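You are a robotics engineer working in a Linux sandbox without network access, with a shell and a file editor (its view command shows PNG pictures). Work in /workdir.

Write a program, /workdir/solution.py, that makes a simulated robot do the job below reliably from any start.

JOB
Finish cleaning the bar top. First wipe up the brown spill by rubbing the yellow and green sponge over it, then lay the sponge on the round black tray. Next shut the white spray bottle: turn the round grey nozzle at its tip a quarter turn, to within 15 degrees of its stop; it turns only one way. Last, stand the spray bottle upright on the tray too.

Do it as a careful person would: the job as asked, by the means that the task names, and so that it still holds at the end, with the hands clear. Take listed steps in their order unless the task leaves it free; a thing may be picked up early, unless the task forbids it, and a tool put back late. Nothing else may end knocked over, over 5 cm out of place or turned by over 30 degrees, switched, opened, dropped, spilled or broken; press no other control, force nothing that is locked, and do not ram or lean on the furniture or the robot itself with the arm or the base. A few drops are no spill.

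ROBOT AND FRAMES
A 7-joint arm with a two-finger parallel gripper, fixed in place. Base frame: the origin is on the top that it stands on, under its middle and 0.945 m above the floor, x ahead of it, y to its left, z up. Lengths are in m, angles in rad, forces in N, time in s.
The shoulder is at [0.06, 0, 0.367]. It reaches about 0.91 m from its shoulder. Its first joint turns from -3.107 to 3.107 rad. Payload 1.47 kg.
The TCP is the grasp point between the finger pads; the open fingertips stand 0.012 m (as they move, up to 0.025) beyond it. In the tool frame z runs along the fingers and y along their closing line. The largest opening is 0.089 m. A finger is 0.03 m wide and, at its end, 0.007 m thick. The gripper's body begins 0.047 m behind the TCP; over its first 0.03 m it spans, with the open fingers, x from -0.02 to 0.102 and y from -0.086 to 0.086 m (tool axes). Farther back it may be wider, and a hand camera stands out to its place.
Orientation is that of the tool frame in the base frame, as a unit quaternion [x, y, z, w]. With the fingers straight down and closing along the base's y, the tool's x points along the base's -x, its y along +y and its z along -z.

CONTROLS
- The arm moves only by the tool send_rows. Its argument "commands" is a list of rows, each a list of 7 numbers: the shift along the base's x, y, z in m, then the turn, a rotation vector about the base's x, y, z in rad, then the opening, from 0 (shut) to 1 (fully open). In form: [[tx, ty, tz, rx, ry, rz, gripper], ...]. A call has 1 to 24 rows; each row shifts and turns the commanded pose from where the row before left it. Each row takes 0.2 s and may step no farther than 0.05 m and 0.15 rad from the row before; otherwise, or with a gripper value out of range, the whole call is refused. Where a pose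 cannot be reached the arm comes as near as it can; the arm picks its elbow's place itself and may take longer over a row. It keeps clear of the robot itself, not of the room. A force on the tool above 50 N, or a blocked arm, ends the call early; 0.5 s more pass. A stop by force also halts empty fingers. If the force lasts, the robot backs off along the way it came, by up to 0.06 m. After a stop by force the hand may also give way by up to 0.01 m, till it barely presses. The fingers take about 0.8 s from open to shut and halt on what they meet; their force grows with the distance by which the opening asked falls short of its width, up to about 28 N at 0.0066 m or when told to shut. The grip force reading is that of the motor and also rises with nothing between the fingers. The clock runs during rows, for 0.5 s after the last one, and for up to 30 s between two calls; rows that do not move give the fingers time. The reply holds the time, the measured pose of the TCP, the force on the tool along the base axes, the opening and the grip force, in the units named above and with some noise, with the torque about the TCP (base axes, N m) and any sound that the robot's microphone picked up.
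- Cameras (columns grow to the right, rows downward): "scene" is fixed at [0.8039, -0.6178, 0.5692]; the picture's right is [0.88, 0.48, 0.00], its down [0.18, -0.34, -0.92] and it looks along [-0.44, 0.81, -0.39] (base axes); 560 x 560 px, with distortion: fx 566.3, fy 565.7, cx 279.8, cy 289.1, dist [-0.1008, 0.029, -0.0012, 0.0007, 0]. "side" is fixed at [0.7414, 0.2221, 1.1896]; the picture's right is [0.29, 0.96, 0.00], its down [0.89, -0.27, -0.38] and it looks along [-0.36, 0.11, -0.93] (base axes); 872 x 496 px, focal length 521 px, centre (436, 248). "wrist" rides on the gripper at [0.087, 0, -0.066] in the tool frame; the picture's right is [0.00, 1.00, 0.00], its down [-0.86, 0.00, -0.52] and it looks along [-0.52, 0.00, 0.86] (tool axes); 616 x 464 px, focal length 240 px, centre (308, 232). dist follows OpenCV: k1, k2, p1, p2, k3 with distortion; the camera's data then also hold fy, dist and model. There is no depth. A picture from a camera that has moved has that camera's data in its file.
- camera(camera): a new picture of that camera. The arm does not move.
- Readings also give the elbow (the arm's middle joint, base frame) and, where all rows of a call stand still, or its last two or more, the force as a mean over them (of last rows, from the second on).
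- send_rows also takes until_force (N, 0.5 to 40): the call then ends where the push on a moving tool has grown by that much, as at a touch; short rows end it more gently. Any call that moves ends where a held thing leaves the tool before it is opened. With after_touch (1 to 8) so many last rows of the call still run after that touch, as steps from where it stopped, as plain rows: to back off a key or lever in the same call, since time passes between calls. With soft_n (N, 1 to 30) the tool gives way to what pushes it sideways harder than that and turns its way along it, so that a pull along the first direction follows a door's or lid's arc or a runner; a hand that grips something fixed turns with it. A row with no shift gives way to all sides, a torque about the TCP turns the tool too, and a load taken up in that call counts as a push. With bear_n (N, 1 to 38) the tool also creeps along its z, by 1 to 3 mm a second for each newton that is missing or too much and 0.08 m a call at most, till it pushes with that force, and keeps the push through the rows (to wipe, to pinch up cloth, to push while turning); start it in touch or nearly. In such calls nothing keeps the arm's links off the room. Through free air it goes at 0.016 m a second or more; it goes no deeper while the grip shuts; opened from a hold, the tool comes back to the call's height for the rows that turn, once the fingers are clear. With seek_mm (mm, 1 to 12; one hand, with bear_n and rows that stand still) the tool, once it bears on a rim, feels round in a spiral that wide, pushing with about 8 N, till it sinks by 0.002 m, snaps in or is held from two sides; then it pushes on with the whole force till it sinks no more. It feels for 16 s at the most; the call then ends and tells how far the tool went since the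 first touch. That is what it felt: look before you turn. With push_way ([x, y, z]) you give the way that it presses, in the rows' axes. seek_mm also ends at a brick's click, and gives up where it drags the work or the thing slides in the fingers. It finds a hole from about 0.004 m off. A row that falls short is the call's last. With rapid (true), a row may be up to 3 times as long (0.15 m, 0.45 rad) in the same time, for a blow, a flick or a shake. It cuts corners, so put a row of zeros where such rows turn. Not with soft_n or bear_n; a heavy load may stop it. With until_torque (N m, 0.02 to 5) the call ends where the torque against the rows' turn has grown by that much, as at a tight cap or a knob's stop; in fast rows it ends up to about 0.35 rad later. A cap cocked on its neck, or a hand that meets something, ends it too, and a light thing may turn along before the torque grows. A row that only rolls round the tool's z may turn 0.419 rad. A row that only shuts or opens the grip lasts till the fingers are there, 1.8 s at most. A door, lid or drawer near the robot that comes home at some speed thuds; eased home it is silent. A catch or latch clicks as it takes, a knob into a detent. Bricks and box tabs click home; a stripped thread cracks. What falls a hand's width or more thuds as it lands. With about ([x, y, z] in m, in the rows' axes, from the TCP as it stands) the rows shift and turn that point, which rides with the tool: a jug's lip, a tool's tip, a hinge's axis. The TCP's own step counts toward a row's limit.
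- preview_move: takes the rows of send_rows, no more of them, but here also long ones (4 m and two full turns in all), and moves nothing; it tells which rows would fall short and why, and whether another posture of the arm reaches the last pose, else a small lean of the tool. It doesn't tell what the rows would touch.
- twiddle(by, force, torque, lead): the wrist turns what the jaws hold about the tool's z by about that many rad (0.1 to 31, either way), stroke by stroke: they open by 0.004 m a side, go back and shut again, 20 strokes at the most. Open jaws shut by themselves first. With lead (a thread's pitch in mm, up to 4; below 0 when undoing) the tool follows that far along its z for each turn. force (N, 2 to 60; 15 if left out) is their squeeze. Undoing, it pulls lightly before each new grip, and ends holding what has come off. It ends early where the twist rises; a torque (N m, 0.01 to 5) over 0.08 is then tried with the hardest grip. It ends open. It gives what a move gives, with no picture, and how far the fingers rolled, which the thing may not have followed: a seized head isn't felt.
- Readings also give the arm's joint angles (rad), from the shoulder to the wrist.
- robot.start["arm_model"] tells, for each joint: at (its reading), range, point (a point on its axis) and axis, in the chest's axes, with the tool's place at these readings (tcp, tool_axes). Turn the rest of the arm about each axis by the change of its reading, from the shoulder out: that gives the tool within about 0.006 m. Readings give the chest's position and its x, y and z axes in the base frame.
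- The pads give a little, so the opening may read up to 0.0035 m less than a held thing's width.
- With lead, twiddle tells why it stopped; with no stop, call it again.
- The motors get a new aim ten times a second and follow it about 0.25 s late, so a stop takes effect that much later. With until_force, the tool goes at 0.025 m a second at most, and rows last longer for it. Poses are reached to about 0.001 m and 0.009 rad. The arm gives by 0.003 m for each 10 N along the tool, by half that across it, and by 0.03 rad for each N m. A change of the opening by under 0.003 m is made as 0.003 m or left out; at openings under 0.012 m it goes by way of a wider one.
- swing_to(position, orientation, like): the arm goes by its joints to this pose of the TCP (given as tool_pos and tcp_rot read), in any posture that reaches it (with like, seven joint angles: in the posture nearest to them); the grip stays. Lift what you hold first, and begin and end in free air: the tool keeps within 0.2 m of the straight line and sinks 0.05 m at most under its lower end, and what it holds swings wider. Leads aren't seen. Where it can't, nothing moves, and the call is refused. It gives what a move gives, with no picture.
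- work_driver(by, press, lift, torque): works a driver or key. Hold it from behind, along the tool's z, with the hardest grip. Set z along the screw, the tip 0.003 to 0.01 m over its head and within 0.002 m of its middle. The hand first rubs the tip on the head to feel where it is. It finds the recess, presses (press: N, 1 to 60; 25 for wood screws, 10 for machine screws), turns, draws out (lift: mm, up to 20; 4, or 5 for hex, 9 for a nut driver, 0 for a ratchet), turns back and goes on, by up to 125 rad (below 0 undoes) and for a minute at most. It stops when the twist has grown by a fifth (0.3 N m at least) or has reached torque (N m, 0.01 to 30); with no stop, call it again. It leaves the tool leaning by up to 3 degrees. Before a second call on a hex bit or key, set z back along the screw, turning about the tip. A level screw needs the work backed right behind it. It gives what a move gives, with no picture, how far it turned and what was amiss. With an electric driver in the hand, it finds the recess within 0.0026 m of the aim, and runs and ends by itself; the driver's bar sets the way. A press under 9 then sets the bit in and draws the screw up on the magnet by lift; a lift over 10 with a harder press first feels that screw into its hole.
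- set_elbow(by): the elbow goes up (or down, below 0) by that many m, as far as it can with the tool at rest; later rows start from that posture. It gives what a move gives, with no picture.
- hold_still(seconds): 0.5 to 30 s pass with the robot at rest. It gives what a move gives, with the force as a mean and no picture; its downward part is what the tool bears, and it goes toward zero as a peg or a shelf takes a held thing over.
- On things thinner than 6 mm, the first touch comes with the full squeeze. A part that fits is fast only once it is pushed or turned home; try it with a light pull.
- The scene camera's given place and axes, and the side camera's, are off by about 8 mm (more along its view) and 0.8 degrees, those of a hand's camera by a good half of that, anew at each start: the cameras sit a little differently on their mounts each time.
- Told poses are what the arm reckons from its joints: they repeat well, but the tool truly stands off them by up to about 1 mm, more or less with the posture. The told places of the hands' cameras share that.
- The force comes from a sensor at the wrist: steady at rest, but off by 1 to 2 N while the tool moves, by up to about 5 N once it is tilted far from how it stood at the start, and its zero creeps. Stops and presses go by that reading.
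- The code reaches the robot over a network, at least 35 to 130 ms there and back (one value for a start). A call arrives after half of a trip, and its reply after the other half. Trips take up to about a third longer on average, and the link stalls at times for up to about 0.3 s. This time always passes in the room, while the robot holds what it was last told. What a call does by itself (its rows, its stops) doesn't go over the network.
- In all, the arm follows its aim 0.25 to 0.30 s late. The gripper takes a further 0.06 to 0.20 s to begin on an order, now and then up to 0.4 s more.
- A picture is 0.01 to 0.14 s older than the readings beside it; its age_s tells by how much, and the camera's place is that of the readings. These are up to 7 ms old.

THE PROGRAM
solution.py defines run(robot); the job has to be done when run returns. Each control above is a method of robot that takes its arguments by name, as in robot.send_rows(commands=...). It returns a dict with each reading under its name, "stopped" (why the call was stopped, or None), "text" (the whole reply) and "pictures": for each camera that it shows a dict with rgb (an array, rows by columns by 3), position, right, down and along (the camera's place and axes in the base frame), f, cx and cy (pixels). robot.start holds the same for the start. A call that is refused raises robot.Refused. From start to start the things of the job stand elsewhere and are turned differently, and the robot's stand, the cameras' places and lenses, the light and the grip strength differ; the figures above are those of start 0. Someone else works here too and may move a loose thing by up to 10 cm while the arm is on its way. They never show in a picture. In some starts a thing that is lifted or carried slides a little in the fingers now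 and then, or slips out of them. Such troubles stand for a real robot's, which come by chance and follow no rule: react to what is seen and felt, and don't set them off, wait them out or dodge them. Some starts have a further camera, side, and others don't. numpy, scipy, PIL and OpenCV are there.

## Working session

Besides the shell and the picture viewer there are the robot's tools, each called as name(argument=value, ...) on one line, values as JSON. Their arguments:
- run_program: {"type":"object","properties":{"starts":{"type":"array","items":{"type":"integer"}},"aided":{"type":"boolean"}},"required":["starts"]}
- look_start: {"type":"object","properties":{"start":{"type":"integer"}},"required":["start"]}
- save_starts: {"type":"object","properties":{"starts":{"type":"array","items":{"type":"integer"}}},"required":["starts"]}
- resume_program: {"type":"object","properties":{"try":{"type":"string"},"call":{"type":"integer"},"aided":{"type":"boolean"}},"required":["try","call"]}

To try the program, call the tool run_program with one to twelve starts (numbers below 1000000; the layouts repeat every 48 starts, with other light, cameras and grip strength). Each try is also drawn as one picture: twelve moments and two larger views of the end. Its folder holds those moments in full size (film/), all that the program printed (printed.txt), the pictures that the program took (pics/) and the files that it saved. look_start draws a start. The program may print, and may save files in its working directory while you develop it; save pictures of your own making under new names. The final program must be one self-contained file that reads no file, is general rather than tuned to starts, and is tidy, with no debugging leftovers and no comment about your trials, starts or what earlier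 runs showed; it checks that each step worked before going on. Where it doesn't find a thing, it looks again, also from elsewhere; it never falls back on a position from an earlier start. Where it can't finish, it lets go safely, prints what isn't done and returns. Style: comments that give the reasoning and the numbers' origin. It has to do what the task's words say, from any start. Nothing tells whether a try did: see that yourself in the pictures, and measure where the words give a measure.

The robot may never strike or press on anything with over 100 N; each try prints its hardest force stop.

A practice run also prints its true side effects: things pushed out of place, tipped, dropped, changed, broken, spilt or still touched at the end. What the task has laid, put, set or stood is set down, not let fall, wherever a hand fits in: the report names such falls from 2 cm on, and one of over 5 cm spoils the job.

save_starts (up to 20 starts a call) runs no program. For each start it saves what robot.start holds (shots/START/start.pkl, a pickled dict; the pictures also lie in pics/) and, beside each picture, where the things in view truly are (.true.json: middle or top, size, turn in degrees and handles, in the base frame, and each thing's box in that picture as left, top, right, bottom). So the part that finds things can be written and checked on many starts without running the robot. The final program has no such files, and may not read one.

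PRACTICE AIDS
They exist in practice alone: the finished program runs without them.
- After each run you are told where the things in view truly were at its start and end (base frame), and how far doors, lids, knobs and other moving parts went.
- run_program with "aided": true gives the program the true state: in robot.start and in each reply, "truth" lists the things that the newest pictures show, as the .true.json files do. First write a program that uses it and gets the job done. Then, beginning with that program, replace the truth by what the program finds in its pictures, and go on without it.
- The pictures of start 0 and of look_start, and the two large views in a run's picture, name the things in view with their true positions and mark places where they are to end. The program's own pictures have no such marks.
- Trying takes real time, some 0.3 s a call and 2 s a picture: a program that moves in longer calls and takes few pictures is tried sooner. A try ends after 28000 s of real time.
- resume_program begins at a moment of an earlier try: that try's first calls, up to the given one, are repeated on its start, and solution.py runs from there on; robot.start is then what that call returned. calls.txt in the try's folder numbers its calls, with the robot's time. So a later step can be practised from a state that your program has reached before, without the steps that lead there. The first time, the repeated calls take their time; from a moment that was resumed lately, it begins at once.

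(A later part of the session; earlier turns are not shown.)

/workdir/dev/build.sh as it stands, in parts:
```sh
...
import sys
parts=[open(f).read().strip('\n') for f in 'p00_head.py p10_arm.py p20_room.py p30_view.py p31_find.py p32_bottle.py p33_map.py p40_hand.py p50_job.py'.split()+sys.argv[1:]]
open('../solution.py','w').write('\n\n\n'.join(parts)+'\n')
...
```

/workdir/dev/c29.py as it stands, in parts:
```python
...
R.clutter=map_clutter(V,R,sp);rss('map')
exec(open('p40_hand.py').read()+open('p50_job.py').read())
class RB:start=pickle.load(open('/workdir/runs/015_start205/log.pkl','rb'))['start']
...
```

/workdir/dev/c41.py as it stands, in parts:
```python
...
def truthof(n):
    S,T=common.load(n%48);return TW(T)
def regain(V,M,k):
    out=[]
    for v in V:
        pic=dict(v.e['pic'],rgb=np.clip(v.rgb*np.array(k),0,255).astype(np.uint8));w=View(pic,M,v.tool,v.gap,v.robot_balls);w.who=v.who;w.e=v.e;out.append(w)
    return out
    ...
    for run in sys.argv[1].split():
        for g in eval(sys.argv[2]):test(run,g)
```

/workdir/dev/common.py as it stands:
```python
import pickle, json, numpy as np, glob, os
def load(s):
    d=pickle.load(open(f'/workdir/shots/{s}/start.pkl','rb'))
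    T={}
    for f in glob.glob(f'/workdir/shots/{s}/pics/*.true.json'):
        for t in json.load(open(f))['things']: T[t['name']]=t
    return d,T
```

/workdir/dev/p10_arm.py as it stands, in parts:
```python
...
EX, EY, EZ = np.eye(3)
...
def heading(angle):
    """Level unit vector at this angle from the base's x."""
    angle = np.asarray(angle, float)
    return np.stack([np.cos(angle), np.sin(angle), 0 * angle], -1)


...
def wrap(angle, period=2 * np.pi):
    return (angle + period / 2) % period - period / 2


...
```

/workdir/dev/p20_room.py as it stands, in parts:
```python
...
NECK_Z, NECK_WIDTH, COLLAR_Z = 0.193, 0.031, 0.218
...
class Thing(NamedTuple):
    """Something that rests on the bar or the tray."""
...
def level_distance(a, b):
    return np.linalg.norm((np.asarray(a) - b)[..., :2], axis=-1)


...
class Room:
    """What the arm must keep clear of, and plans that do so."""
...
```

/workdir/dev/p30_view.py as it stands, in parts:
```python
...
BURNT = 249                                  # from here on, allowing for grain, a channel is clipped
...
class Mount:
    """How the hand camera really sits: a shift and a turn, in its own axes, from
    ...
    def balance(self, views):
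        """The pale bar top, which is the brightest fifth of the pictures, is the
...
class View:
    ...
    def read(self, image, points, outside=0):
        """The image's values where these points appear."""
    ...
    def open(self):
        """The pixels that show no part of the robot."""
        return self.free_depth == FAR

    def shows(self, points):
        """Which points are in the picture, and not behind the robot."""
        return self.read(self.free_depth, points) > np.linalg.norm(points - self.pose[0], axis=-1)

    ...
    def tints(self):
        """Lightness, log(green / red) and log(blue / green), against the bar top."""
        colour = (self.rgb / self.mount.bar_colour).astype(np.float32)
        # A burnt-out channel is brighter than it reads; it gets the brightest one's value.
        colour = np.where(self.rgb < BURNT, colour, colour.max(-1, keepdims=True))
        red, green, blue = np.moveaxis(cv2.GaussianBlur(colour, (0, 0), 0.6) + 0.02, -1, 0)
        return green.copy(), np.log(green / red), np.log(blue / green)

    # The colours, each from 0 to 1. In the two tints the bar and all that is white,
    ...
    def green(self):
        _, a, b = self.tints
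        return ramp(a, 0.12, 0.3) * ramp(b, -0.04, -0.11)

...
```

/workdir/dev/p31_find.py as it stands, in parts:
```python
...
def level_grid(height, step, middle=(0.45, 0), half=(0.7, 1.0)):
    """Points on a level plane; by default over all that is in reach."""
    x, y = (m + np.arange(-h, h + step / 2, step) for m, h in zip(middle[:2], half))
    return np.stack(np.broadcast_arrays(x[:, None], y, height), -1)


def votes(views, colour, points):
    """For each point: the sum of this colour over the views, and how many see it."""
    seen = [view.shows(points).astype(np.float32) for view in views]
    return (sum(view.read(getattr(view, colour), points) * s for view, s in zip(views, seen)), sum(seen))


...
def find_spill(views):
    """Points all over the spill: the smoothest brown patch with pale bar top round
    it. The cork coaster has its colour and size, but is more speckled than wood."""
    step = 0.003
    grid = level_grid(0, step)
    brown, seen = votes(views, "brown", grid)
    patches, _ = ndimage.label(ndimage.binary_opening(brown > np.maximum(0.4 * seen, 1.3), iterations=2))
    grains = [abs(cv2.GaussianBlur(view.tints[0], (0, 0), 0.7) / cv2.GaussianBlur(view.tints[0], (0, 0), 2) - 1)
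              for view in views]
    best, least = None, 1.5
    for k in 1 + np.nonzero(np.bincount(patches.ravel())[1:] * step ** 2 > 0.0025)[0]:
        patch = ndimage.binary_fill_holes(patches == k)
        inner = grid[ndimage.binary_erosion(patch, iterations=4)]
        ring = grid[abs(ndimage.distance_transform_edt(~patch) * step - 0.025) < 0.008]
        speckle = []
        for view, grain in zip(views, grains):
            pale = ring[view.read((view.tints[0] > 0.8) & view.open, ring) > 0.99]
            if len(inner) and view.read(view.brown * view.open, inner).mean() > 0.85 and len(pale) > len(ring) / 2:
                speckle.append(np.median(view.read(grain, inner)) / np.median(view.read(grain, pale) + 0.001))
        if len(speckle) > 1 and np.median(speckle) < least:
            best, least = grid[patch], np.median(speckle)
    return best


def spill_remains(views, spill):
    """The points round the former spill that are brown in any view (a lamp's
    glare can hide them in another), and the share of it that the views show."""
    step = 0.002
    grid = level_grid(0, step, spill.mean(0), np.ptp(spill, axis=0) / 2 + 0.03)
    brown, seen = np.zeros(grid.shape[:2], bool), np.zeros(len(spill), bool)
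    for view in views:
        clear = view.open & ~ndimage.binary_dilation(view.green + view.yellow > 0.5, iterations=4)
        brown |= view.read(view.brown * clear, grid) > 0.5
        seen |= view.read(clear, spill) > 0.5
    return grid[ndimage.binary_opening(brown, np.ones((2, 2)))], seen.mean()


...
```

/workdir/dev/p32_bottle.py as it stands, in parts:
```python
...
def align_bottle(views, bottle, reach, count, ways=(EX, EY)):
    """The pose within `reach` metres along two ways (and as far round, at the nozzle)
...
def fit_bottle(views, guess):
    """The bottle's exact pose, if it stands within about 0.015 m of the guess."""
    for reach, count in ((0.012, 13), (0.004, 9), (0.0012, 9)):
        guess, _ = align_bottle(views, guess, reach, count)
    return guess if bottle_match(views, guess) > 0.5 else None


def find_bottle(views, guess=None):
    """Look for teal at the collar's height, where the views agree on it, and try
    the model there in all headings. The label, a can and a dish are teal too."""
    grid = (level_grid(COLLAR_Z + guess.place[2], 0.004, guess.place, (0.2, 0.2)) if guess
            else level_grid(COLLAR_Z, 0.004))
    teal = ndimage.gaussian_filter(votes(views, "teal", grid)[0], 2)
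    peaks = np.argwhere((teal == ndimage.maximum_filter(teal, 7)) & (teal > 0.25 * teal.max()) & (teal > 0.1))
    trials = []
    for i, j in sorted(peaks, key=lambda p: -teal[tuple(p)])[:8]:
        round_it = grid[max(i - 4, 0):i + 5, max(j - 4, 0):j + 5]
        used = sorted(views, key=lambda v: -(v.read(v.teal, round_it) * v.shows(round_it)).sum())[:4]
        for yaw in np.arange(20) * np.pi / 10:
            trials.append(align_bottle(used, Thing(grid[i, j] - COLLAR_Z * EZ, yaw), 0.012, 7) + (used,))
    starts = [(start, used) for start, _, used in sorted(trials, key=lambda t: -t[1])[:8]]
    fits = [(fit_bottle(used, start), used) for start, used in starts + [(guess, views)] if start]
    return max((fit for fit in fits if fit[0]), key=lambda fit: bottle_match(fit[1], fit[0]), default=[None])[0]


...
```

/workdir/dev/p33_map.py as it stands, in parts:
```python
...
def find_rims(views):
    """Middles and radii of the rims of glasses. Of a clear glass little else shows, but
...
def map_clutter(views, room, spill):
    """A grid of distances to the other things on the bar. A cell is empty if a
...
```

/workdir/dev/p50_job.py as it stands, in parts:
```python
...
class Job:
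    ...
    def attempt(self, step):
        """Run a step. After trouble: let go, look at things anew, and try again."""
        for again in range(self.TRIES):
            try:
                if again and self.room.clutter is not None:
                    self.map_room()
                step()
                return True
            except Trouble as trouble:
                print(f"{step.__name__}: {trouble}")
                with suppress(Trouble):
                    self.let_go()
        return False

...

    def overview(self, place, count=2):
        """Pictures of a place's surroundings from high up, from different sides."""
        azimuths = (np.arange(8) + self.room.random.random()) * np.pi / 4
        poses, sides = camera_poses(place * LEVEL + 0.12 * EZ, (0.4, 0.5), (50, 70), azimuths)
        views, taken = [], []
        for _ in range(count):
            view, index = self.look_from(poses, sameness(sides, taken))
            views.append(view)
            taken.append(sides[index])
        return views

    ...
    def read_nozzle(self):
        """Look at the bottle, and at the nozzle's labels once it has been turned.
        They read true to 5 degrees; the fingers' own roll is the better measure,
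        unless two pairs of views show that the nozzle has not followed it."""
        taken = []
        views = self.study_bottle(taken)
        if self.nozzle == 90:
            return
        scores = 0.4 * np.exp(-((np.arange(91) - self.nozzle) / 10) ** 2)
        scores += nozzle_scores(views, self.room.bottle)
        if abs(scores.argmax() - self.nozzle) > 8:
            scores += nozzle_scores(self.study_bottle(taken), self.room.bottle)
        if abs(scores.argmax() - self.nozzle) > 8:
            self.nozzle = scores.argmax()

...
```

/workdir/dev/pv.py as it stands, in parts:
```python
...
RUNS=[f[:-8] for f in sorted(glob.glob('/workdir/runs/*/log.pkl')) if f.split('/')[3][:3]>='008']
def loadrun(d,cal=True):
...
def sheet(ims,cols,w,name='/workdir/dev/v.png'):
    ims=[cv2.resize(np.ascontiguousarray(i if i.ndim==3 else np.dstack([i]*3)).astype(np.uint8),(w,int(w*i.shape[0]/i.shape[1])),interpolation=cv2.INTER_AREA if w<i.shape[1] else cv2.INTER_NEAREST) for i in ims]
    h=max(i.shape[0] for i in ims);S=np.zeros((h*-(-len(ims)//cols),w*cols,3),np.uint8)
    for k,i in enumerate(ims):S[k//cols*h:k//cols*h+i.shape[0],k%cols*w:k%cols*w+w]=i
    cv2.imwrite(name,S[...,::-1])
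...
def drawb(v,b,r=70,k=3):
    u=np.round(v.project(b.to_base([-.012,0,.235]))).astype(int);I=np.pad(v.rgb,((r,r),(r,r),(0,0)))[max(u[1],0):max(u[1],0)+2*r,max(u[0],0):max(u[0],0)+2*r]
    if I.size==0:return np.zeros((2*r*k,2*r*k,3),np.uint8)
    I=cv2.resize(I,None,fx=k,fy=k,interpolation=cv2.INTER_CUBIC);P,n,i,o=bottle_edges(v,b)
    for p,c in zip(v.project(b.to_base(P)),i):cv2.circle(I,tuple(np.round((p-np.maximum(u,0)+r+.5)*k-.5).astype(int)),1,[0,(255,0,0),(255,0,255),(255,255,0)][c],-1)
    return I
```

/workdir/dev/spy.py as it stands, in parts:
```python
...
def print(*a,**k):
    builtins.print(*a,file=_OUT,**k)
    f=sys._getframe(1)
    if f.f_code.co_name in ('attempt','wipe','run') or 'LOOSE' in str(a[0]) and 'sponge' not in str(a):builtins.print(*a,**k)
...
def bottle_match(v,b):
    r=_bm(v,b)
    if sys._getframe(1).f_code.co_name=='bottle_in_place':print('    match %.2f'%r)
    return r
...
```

```bash
cd /workdir/dev; python - <<'E'
s=open('p30_view.py').read()
old="        return green.copy(), np.log(green / red), np.log(blue / green)\n"
new='''        a, b = np.log(green / red), np.log(blue / green)
        # Brown loses its red first, which is then judged from its blue.
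        brownish = (self.rgb[..., 0] >= BURNT) & (b > -0.35)
        return green.copy(), np.where(brownish, np.minimum(a, 0.7 * b), a), b
'''
assert old in s
s=s.replace(old,new)
open('p30_view.py','w').write(s)
s=open('p31_find.py').read()
old=s[s.index('    best, least = None, 1.5\n'):s.index('def spill_remains')]
new='''    best, least = None, np.inf
    for k in 1 + np.nonzero(np.bincount(patches.ravel())[1:] * step ** 2 > 0.0025)[0]:
        patch = ndimage.binary_fill_holes(patches == k)
        inner = grid[ndimage.binary_erosion(patch, iterations=4)]
        ring = grid[abs(ndimage.distance_transform_edt(~patch) * step - 0.025) < 0.008]
        speckles = []
        for view, grain in zip(views, grains):
            pale = ring[view.read((view.tints[0] > 0.8) & view.open, ring) > 0.99]
            if len(inner) and view.read(view.brown * view.open, inner).mean() > 0.85 and len(pale) > len(ring) / 2:
                speckles.append([np.median(view.read(grain, points)) for points in (inner, pale)])
        if len(speckles) > 1:
            own, wood = np.median(speckles, 0)
            # Wood's grain is about 0.005, cork's 0.01 to 0.02; burnt-out wood shows none.
            if own < min(least, 1.3 * max(wood, 0.005)):
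                best, least = grid[patch], own
    return best


'''
s=s.replace(old,new)
open('p31_find.py','w').write(s)
E
sed -i 's/for g in eval(sys.argv\[2\]):test(run,g)/for g in eval(sys.argv[2]):test(run,g,len(sys.argv)>3)/' c41.py
(OMP_NUM_THREADS=1 python c41.py "017_start216" "[None]" 1; OMP_NUM_THREADS=1 python c41.py "017_start214 017_start213 017_start221" "[320,350]" 1) > o0.txt 2>&1 &
OMP_NUM_THREADS=1 python c41.py "017_start220 017_start223 017_start219 017_start222" "[320,350]" 1 > o1.txt 2>&1; wait; cat o0.txt o1.txt
```

```text
017_start216 gNone bar [301. 279. 255.] cal True 0.0mm tray 2 bottle 1 sponge 0 spill (838, 8) | study [] noz [] inplace [] map 63021 ghost 1904 miss [ 0  0 15  0  0 24  0  0  9  0 58] 19s
017_start214 g320 bar [308. 289. 255.] cal True 0.3mm tray 2 bottle 1 sponge 3 spill (889, 8) | study [[0.64, 0.67], [0.66, 0.62]] noz [(87, 0.7), (1, -0.2)] inplace [0.6, 0.64, 0.57] left 47 seen 0.99 map 61103 ghost 4239 miss [ 0  0  0  0  0  0  0  0  9  0 99] 23s
017_start214 g350 bar [312. 288. 255.] cal True 0.4mm tray 2 bottle 0 sponge 2 spill (852, 6) | study [[0.6, 0.61], [0.62, 0.59]] noz [(87, 0.4), (2, -0.8)] inplace [0.57, 0.62, 0.55] left 1099 seen 1.00 map 59469 ghost 3988 miss [ 0  0  0  0  0 35  0  0  9  0 99] 24s
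017_start213 g320 bar [301. 287. 255.] cal True 0.2mm tray 3 bottle 1 sponge 1 spill (872, 8) | study [[0.78, 0.69], [0.81, 0.66]] noz [(82, 0.7), (81, 0.8)] inplace [0.65, 0.74, 0.66] left 0 seen 0.58 map 78527 ghost 9483 miss [ 0  0  0  0  0 41  0  0  4  0 13] 20s
017_start213 g350 bar [302. 286. 255.] cal True 0.5mm tray 3 bottle 0 sponge 1 spill (853, 7) | study [[0.76, 0.66], [0.8, 0.62]] noz [(83, 0.5), (82, 0.5)] inplace [0.56, 0.73, 0.67] left 0 seen 0.60 map 76921 ghost 8091 miss [ 0  0  0  0  0 31  0  0  4  0  3] 20s
017_start221 g320 bar [340. 293. 255.] cal True 0.6mm tray 1 bottle 1 sponge 0 spill (890, 8) | study [[0.72, 0.62], [0.73, 0.67]] noz [(90, 1.0), (6, 0.7)] inplace [0.65, 0.72, 0.72] left 0 seen 1.00 map 63284 ghost 6900 miss [ 0  0  0  0  0  0  0  0  4  0 10] 23s
017_start221 g350 bar [351. 296. 255.] cal True 0.7mm tray 1 bottle 1 sponge 0 spill (851, 7) | study [[0.7, 0.58], [0.69, 0.64]] noz [(90, 0.7), (2, 0.1)] inplace [0.59, 0.69, 0.73] left 0 seen 1.00 map 63705 ghost 7359 miss [ 0  0  0  0  0 29  0  0  0  0 10] 24s
017_start220 g320 bar [294. 274. 255.] cal True 0.5mm tray 4 bottle 1 sponge 1 spill (971, 9) | study [[0.68, 0.64], [0.69, 0.62]] noz [(90, 0.6), (5, 0.9)] inplace [0.71, 0.72, 0.63] left 0 seen 1.00 map 50894 ghost 5026 miss [ 0  0  0  0  0  0  0  0  4  0 32] 23s
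017_start220 g350 bar [295. 275. 255.] cal True 0.7mm tray 4 bottle 2 sponge 1 spill (949, 8) | study [[0.64, 0.62], [0.64, 0.59]] noz [(88, 0.3), (5, 0.3)] inplace [0.7, 0.71, 0.6] left 0 seen 1.00 map 52202 ghost 6136 miss [ 0  0  0  0  0 32  0  0  4  0 31] 22s
017_start223 g320 bar [334. 291. 255.] cal True 0.1mm tray 2 bottle 1 sponge 2 spill (905, 8) | study [[0.73, 0.74], [0.75, 0.68]] noz [(89, 0.8), (1, -0.2)] inplace [0.74, 0.7, 0.76] left 13 seen 0.98 map 71620 ghost 7100 miss [ 0  0  0  0  0  0  0  0  4  0 26] 22s
017_start223 g350 bar [343. 292. 255.] cal True 0.1mm tray 2 bottle 1 sponge 1 spill (892, 7) | study [[0.69, 0.71], [0.72, 0.65]] noz [(88, 0.7), (1, -0.7)] inplace [0.74, 0.69, 0.73] left 959 seen 1.00 map 70558 ghost 6810 miss [ 0  0  9  0  0  0  0  0  4  0 26] 23s
017_start219 g320 bar [330. 293. 255.] cal True 0.4mm tray 2 bottle 1 sponge 1 spill (893, 6) | study [[0.75, 0.54], [0.59, 0.53]] noz [(90, 1.1), (4, 0.1)] inplace [0.59, 0.68, 0.66] left 0 seen 1.00 map 46814 ghost 8126 miss [ 0  0 13  0  0 21 13  0  0  0 33] 22s
017_start219 g350 bar [338. 295. 255.] cal True 0.7mm tray 2 bottle 1 sponge 1 spill (849, 6) | study [[0.74, 0.52], [0.57, 0.52]] noz [(88, 0.7), (0, -0.3)] inplace [0.52, 0.66, 0.66] left 0 seen 1.00 map 47216 ghost 8146 miss [ 0  0 13  0  0 18 10  0  0  0 36] 23s
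017_start222 g320 bar [337. 297. 255.] cal True 0.2mm tray 1 bottle None sponge 1 spill (1003, 9) | study [[0.62, 0.65], [0.69, 0.62]] noz [(89, 0.9), (47, 1.0)] inplace [0.69, 0.65, 0.6] left 0 seen 1.00 13s
017_start222 g350 bar [352. 297. 255.] cal True 0.3mm tray 1 bottle None sponge 1 spill (1003, 9) | study [[0.59, 0.61], [0.66, 0.55]] noz [(87, -0.1), (49, -0.1)] inplace [0.65, 0.63, 0.55] left 0 seen 1.00 15s
```

```bash
cd /workdir/dev; python - <<'E'
s=open('p30_view.py').read()
s=s.replace("brownish = (self.rgb[..., 0] >= BURNT) & (b > -0.35)","brownish = (self.rgb[..., 0] >= BURNT) & (self.rgb[..., 1] < BURNT) & (b > -0.35)")
open('p30_view.py','w').write(s)
E
cat > c43.py <<'E'
exec(open('c41.py').read().split("if __name__")[0])
ims=[]
for run,target in (('017_start215',None),('017_start222',320)):
    A,M0,V0=loadrun(run);n=int(run.split('start')[1]);W=truthof(n)
    k=1 if target is None else target/M0.bar_colour[1]
    M=Mount();views=regain(V0[:10],M,k);M.error=M0.error;M.balance(views)
    B=Thing(W.b,W.by)
    grid=level_grid(COLLAR_Z,.004)
    teal = ndimage.gaussian_filter(votes(views, "teal", grid)[0], 2)
    peaks = np.argwhere((teal == ndimage.maximum_filter(teal, 7)) & (teal > 0.25 * teal.max()) & (teal > 0.1))
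    print(run,B,[(grid[i,j][:2].round(3).tolist(),round(float(teal[i,j]),2)) for i,j in sorted(peaks, key=lambda p: -teal[tuple(p)])[:10]])
    g=level_grid(COLLAR_Z,.004,B.place,(.016,.016))
    used = sorted(views, key=lambda v: -(v.read(v.teal, g) * v.shows(g)).sum())
    print([round(float((v.read(v.teal, g) * v.shows(g)).sum()),1) for v in used])
    print('match true',bottle_match(used[:4],B),[round(float(bottle_match([v],B)),2) for v in used],fit_bottle(used[:4],B),find_bottle(views))
    ims+=[drawb(v,B,50,3) for v in used[:6]]
sheet(ims,6,300)
E
OMP_NUM_THREADS=1 python c43.py & OMP_NUM_THREADS=1 python c41.py "017_start214 017_start223" "[320,350]"; wait
```

```text
017_start215 Thing(place=array([ 0.624, -0.575,  0.   ]), yaw=np.float64(-0.017453292519943295), rest='flat') [([0.602, -0.572], 0.76), ([0.83, -0.42], 0.67), ([0.858, -0.408], 0.65), ([0.398, 0.332], 0.61), ([0.758, -0.544], 0.58), ([0.846, -0.472], 0.54), ([0.83, -0.488], 0.54), ([0.398, 0.28], 0.52), ([0.538, -0.384], 0.32), ([0.674, -0.408], 0.27)]
[13.7, 5.7, 0.0, 0.0, 0.0, 0.0, 0.0, 0.0, 0.0, 0.0]
match true 0.619193554621202 [0.0, 0.57, 0.0, 0.0, 0.0, 0.0, 0.0, 0.0, 0.0, 0.0] Thing(place=array([ 0.625 , -0.5723,  0.    ]), yaw=np.float64(-0.017453292519943295), rest='flat') None
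017_start222 Thing(place=array([ 0.5842, -0.471 ,  0.    ]), yaw=np.float64(1.4660765716752369), rest='flat') [([0.798, -0.376], 0.69), ([0.73, -0.536], 0.65), ([0.722, -0.18], 0.51), ([0.678, -0.184], 0.51), ([0.322, 0.408], 0.49), ([0.782, -0.444], 0.48), ([0.574, -0.472], 0.4), ([0.598, -0.468], 0.39), ([0.382, -0.148], 0.25)]
[15.1, 14.9, 0.9, 0.0, 0.0, 0.0, 0.0, 0.0, 0.0, 0.0]
match true 0.6066757035872202 [0.61, 0.73, 0.0, 0.0, 0.0, 0.0, 0.0, 0.0, 0.0, 0.0] Thing(place=array([ 0.5849, -0.4707,  0.    ]), yaw=np.float64(1.4660765716752369), rest='flat') None
017_start214 g320 bar [308. 289. 255.] cal True 0.3mm tray 2 bottle 1 sponge 3 spill (858, 7) | study [[0.63, 0.67], [0.66, 0.62]] noz [(87, 0.7), (1, -0.2)] inplace [0.6, 0.64, 0.57] left 0 seen 0.98 13s
017_start214 g350 bar [312. 288. 255.] cal True 0.4mm tray 2 bottle 0 sponge 2 spill (631, 1) | study [[0.6, 0.61], [0.62, 0.59]] noz [(87, 0.4), (1, -0.8)] inplace [0.57, 0.62, 0.55] left 0 seen 0.98 12s
017_start223 g320 bar [334. 291. 255.] cal True 0.1mm tray 2 bottle 1 sponge 2 spill (904, 8) | study [[0.73, 0.74], [0.75, 0.68]] noz [(89, 0.8), (1, -0.2)] inplace [0.74, 0.7, 0.76] left 0 seen 0.97 11s
017_start223 g350 bar [343. 292. 255.] cal True 0.1mm tray 2 bottle 1 sponge 1 spill (875, 7) | study [[0.69, 0.71], [0.72, 0.65]] noz [(88, 0.7), (1, -0.7)] inplace [0.73, 0.69, 0.73] left 0 seen 0.98 11s
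```

View /workdir/dev/v.png

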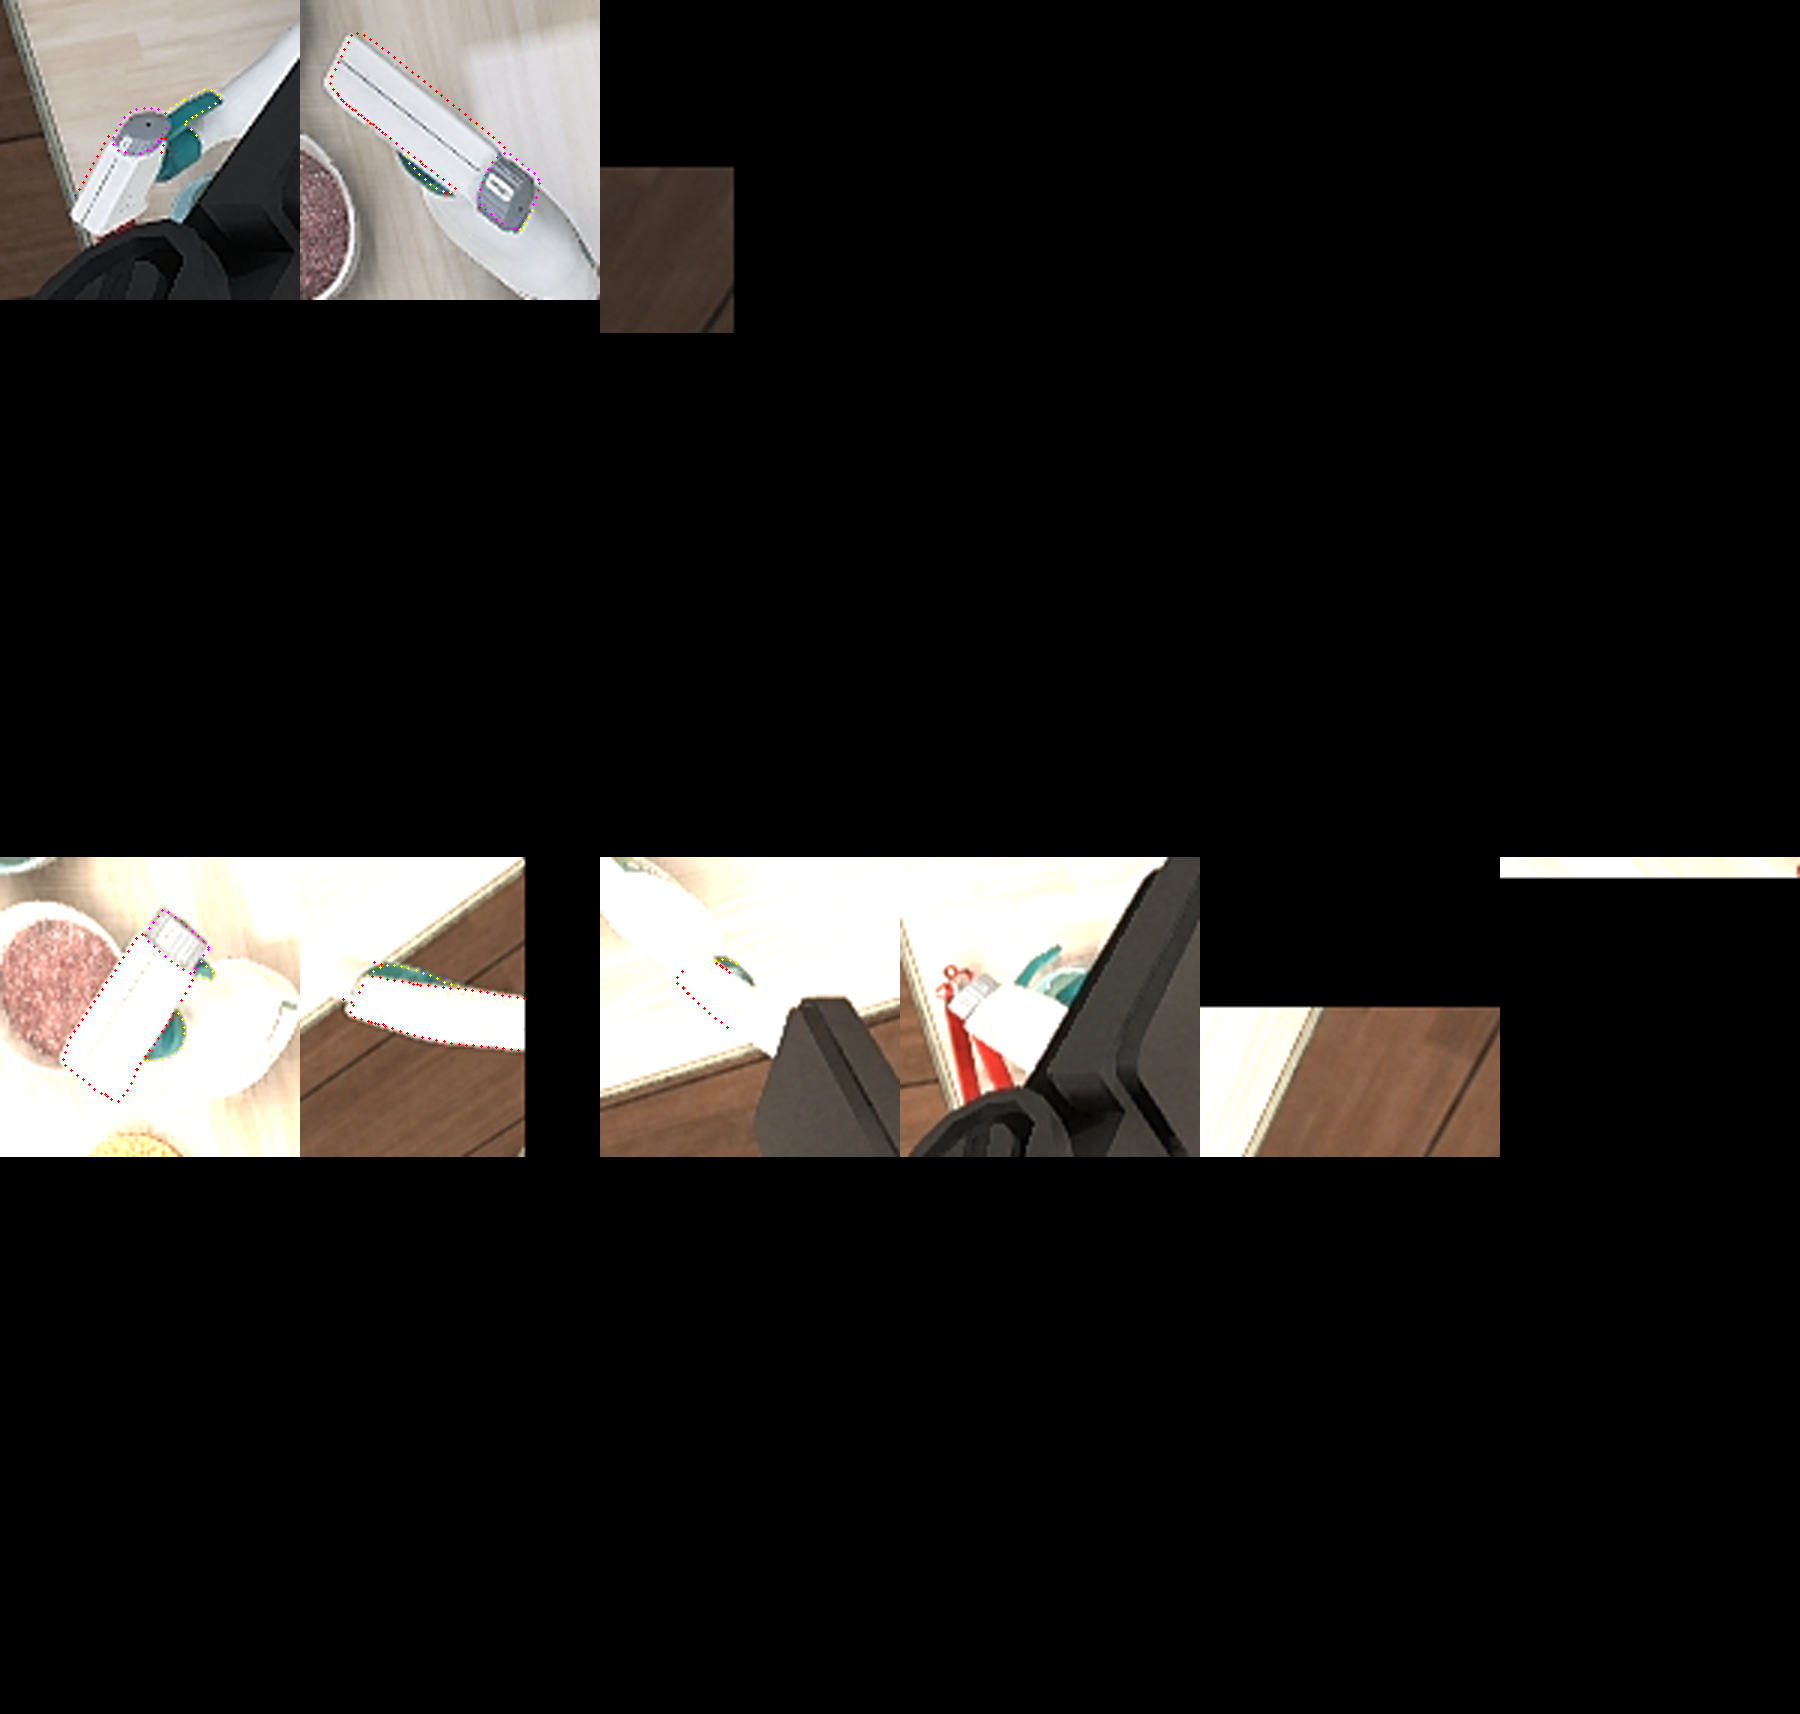

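```bash
cd /workdir/dev; cat c27.py; python - <<'E'
s=open('p32_bottle.py').read()
old=s[s.index("    trials = []\n    for i, j in sorted(peaks"):s.index("    return max((fit for fit in fits")]
new='''    starts = [(guess, views)] if guess else []
    for i, j in sorted(peaks, key=lambda p: -teal[tuple(p)])[:8]:
        round_it = grid[max(i - 4, 0):i + 5, max(j - 4, 0):j + 5]
        used = sorted(views, key=lambda v: -(v.read(v.teal, round_it) * v.shows(round_it)).sum())[:4]
        # The peak lies on the collar, or is drawn towards the trigger.
        trials = [align_bottle(used, Thing(grid[i, j] - COLLAR_Z * EZ + back * heading(yaw), yaw), 0.012, 7)
                  for yaw, back in product(np.arange(20) * np.pi / 10, (0, 0.022))]
        starts += [(start, used) for start, _ in sorted(trials, key=lambda trial: -trial[1])[:3]]
    fits = [(fit_bottle(used, start), used) for start, used in starts]
'''
s=s.replace(old,new)
open('p32_bottle.py','w').write(s)
E
cat > c44.py <<'E'
exec(open('c41.py').read().split("if __name__")[0])
for run in RUNS[int(sys.argv[1])::2]:
    run=run.split('/')[-1];out=run
    try:A,M0,V0=loadrun(run)
    except Exception as e:continue
    n=int(run.split('start')[1]);W=truthof(n)
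    for target in (None,320):
        k=1 if target is None else target/M0.bar_colour[1]
        M=Mount();views=regain(V0[:10],M,k);M.error=M0.error;M.balance(views);t=time.time()
        b=find_bottle(views)
        out+=' | %s %.0fs'%(b and '%.0fmm %.0fdeg'%(1000*level_distance(b.place,W.b),np.degrees(wrap(b.yaw-W.by))),time.time()-t)
    print(out,flush=True)
E
OMP_NUM_THREADS=1 python c44.py 0 > o0.txt 2>&1 & OMP_NUM_THREADS=1 python c44.py 1 > o1.txt 2>&1; wait; cat o0.txt o1.txt
```

```text
exec(open('pv.py').read())
for d in RUNS:
    try:A,M,V=loadrun(d)
    except Exception as e:print(d,'skip');continue
    if len(V)<14 or 'sweep' not in V[0].who:continue
    b=find_bottle(V[:10]);r=[]
    for vs in (V[10:12],V[10:11],V[11:12],V[12:14]):
        x=find_bottle(vs);r.append('none' if x is None else '%.0fmm/%.0f(%.2f)'%(1000*level_distance(x.place,b.place),np.degrees(wrap(x.yaw-b.yaw)),bottle_match(vs[:2],x)))
    w=[]
    for v in V:
        if 'inspect' in v.who:continue
        x=as_seen(v,b) if np.linalg.norm(v.pose[0]-b.place-.24*EZ)<.45 else b
        P,n,i,o=bottle_edges(v,x)
        if len(P)<60:continue
        px=v.project(x.to_base(P));br=(bottle_colours(v,x,px-3.5*n)==i)&(i==WHITE)
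        if br.sum()>8:w.append(ndimage.map_coordinates(v.white,(px-1.5*n)[br].T[::-1],order=1).mean())
    print(d[-14:],' '.join(r),np.round(np.sort(w)[:5],2),len(w),flush=True)
008_start0 | 0mm 0deg 5s | 1mm -0deg 6s
008_start2 | 1mm -1deg 6s | 2mm 0deg 6s
009_start52 | 3mm 0deg 6s | None 5s
009_start54 | 3mm -0deg 7s | 2mm -0deg 7s
009_start56 | 2mm 1deg 3s | 2mm 1deg 4s
009_start61 | 1mm 1deg 6s | 1mm 1deg 6s
009_start67 | 0mm -1deg 7s | 1mm 0deg 6s
009_start83 | 1mm -1deg 5s | 1mm -1deg 5s
010_start100 | 2mm 0deg 5s | None 5s
014_start110 | 0mm -0deg 6s | 0mm -1deg 6s
014_start148 | 1mm 0deg 4s | 1mm 0deg 4s
015_start201 | 1mm 0deg 6s | 1mm 0deg 6s
015_start203 | 1mm -1deg 6s | 1mm -1deg 5s
015_start208 | 0mm -1deg 6s | 0mm -1deg 6s
016_start211 | 0mm -1deg 6s | 0mm -1deg 6s
017_start214 | 0mm -0deg 7s | 0mm -0deg 6s
017_start216 | 1mm -0deg 6s | 1mm -1deg 7s
017_start219 | 1mm 1deg 5s | 1mm 1deg 6s
017_start221 | 1mm 0deg 6s | 1mm 1deg 7s
017_start223 | 1mm -1deg 5s | 1mm -1deg 6s
008_start1 | 1mm -2deg 5s | 1mm -2deg 5s
008_start3 | 1mm -0deg 4s | 1mm -0deg 3s
009_start53 | 3mm 1deg 4s | 3mm 0deg 4s
009_start55 | 0mm -1deg 4s | 1mm 1deg 4s
009_start57 | 1mm -1deg 7s | None 6s
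009_start64 | 2mm -0deg 6s | 2mm -1deg 6s
009_start70 | 2mm -2deg 5s | 1mm 1deg 4s
009_start86 | 1mm -1deg 6s | 1mm -1deg 6s
010_start105 | 0mm -0deg 7s | None 6s
014_start113 | 1mm -1deg 3s | 1mm -0deg 5s
015_start200 | 0mm 1deg 3s | 0mm 0deg 4s
015_start202 | 0mm -1deg 6s | 0mm -1deg 6s
015_start205 | 0mm 0deg 3s | 0mm -0deg 5s
015_start212 | 2mm -1deg 6s | 1mm -0deg 6s
017_start213 | 1mm -1deg 4s | 1mm -1deg 3s
017_start215 | 3mm -0deg 6s | None 7s
017_start217 | 1mm -1deg 5s | 1mm -1deg 5s
017_start220 | 2mm -0deg 6s | 1mm -0deg 6s
017_start222 | 3mm 1deg 6s | 1mm -0deg 6s
```

```bash
cd /workdir/dev; python - <<'E'
s=open('p50_job.py').read()
old='''        if abs(scores.argmax() - self.nozzle) > 8:
            self.nozzle = scores.argmax()
'''
new='''        # Labels that show clearly score about 1.5 a pair, burnt-out ones next to nothing.
        if abs(scores.argmax() - self.nozzle) > 8 and scores.max() > 0.5:
            self.nozzle = scores.argmax()
'''
assert old in s
open('p50_job.py','w').write(s.replace(old,new))
E
cat > c45.py <<'E'
exec(open('c41.py').read().split("if __name__")[0])
def hmap(run,nv=14):
    A,M,V=loadrun(run);n=int(run.split('start')[1]);W=truthof(n)
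    R=Room(A);R.tray=Thing(W.o);R.bottle=Thing(W.b,W.by);R.sponge=Thing(W.s,W.sy);spl=find_spill(V[:10])
    vs=[v for v in V if 'survey' in v.who or 'map_room' in v.who]
    k=[i for i,v in enumerate(vs) if 'overview' in v.who][0];vs=vs[k-10:k+4]
    c=map_clutter(vs,R,spl);H=(c==0).sum(-1)
    K=4;I=cv2.applyColorMap(np.clip(H*6,0,255).astype(np.uint8),cv2.COLORMAP_TURBO)[...,::-1].copy();I[H==0]=235
    I=cv2.resize(I,None,fx=K,fy=K,interpolation=cv2.INTER_NEAREST)
    px=lambda p:tuple(np.round(((np.array(p)-Room.GRID_LOW)[1::-1]/.01+.5)*K).astype(int))
    for x,y,r,h in CLUTTER:cv2.circle(I,px(W.o+W.R@[x,y,0]),int(r*100*K),(255,0,255),1)
    cv2.circle(I,px(W.o),int(17.5*K),(0,0,0),1);cv2.circle(I,px(W.b),3*K,(0,0,255),2);cv2.circle(I,px(W.s),3*K,(0,160,0),2);cv2.circle(I,px(W.spill),5*K,(160,100,0),2);cv2.circle(I,px([0,0,0]),6*K,(0,0,0),2)
    for m,r in find_rims(vs):cv2.circle(I,px(m),int(r*100*K),(255,255,255),2)
    cv2.putText(I,run,(5,20),0,.7,(0,0,0),2)
    return I
if len(sys.argv)>1:sheet([hmap(r) for r in sys.argv[1].split()],2,844)
E
OMP_NUM_THREADS=1 python c45.py "017_start213 017_start223 017_start221 017_start219"; cd ..; python dev/brief.py runs/017_start213 | head -60
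```

```text
Traceback (most recent call last):
  File "/workdir/dev/brief.py", line 6, in <module>
    for l in open(f'/workdir/runs/{d}/spy.txt'):
             ~~~~^^^^^^^^^^^^^^^^^^^^^^^^^^^^^^
FileNotFoundError: [Errno 2] No such file or directory: '/workdir/runs/runs/017_start213/spy.txt'
```

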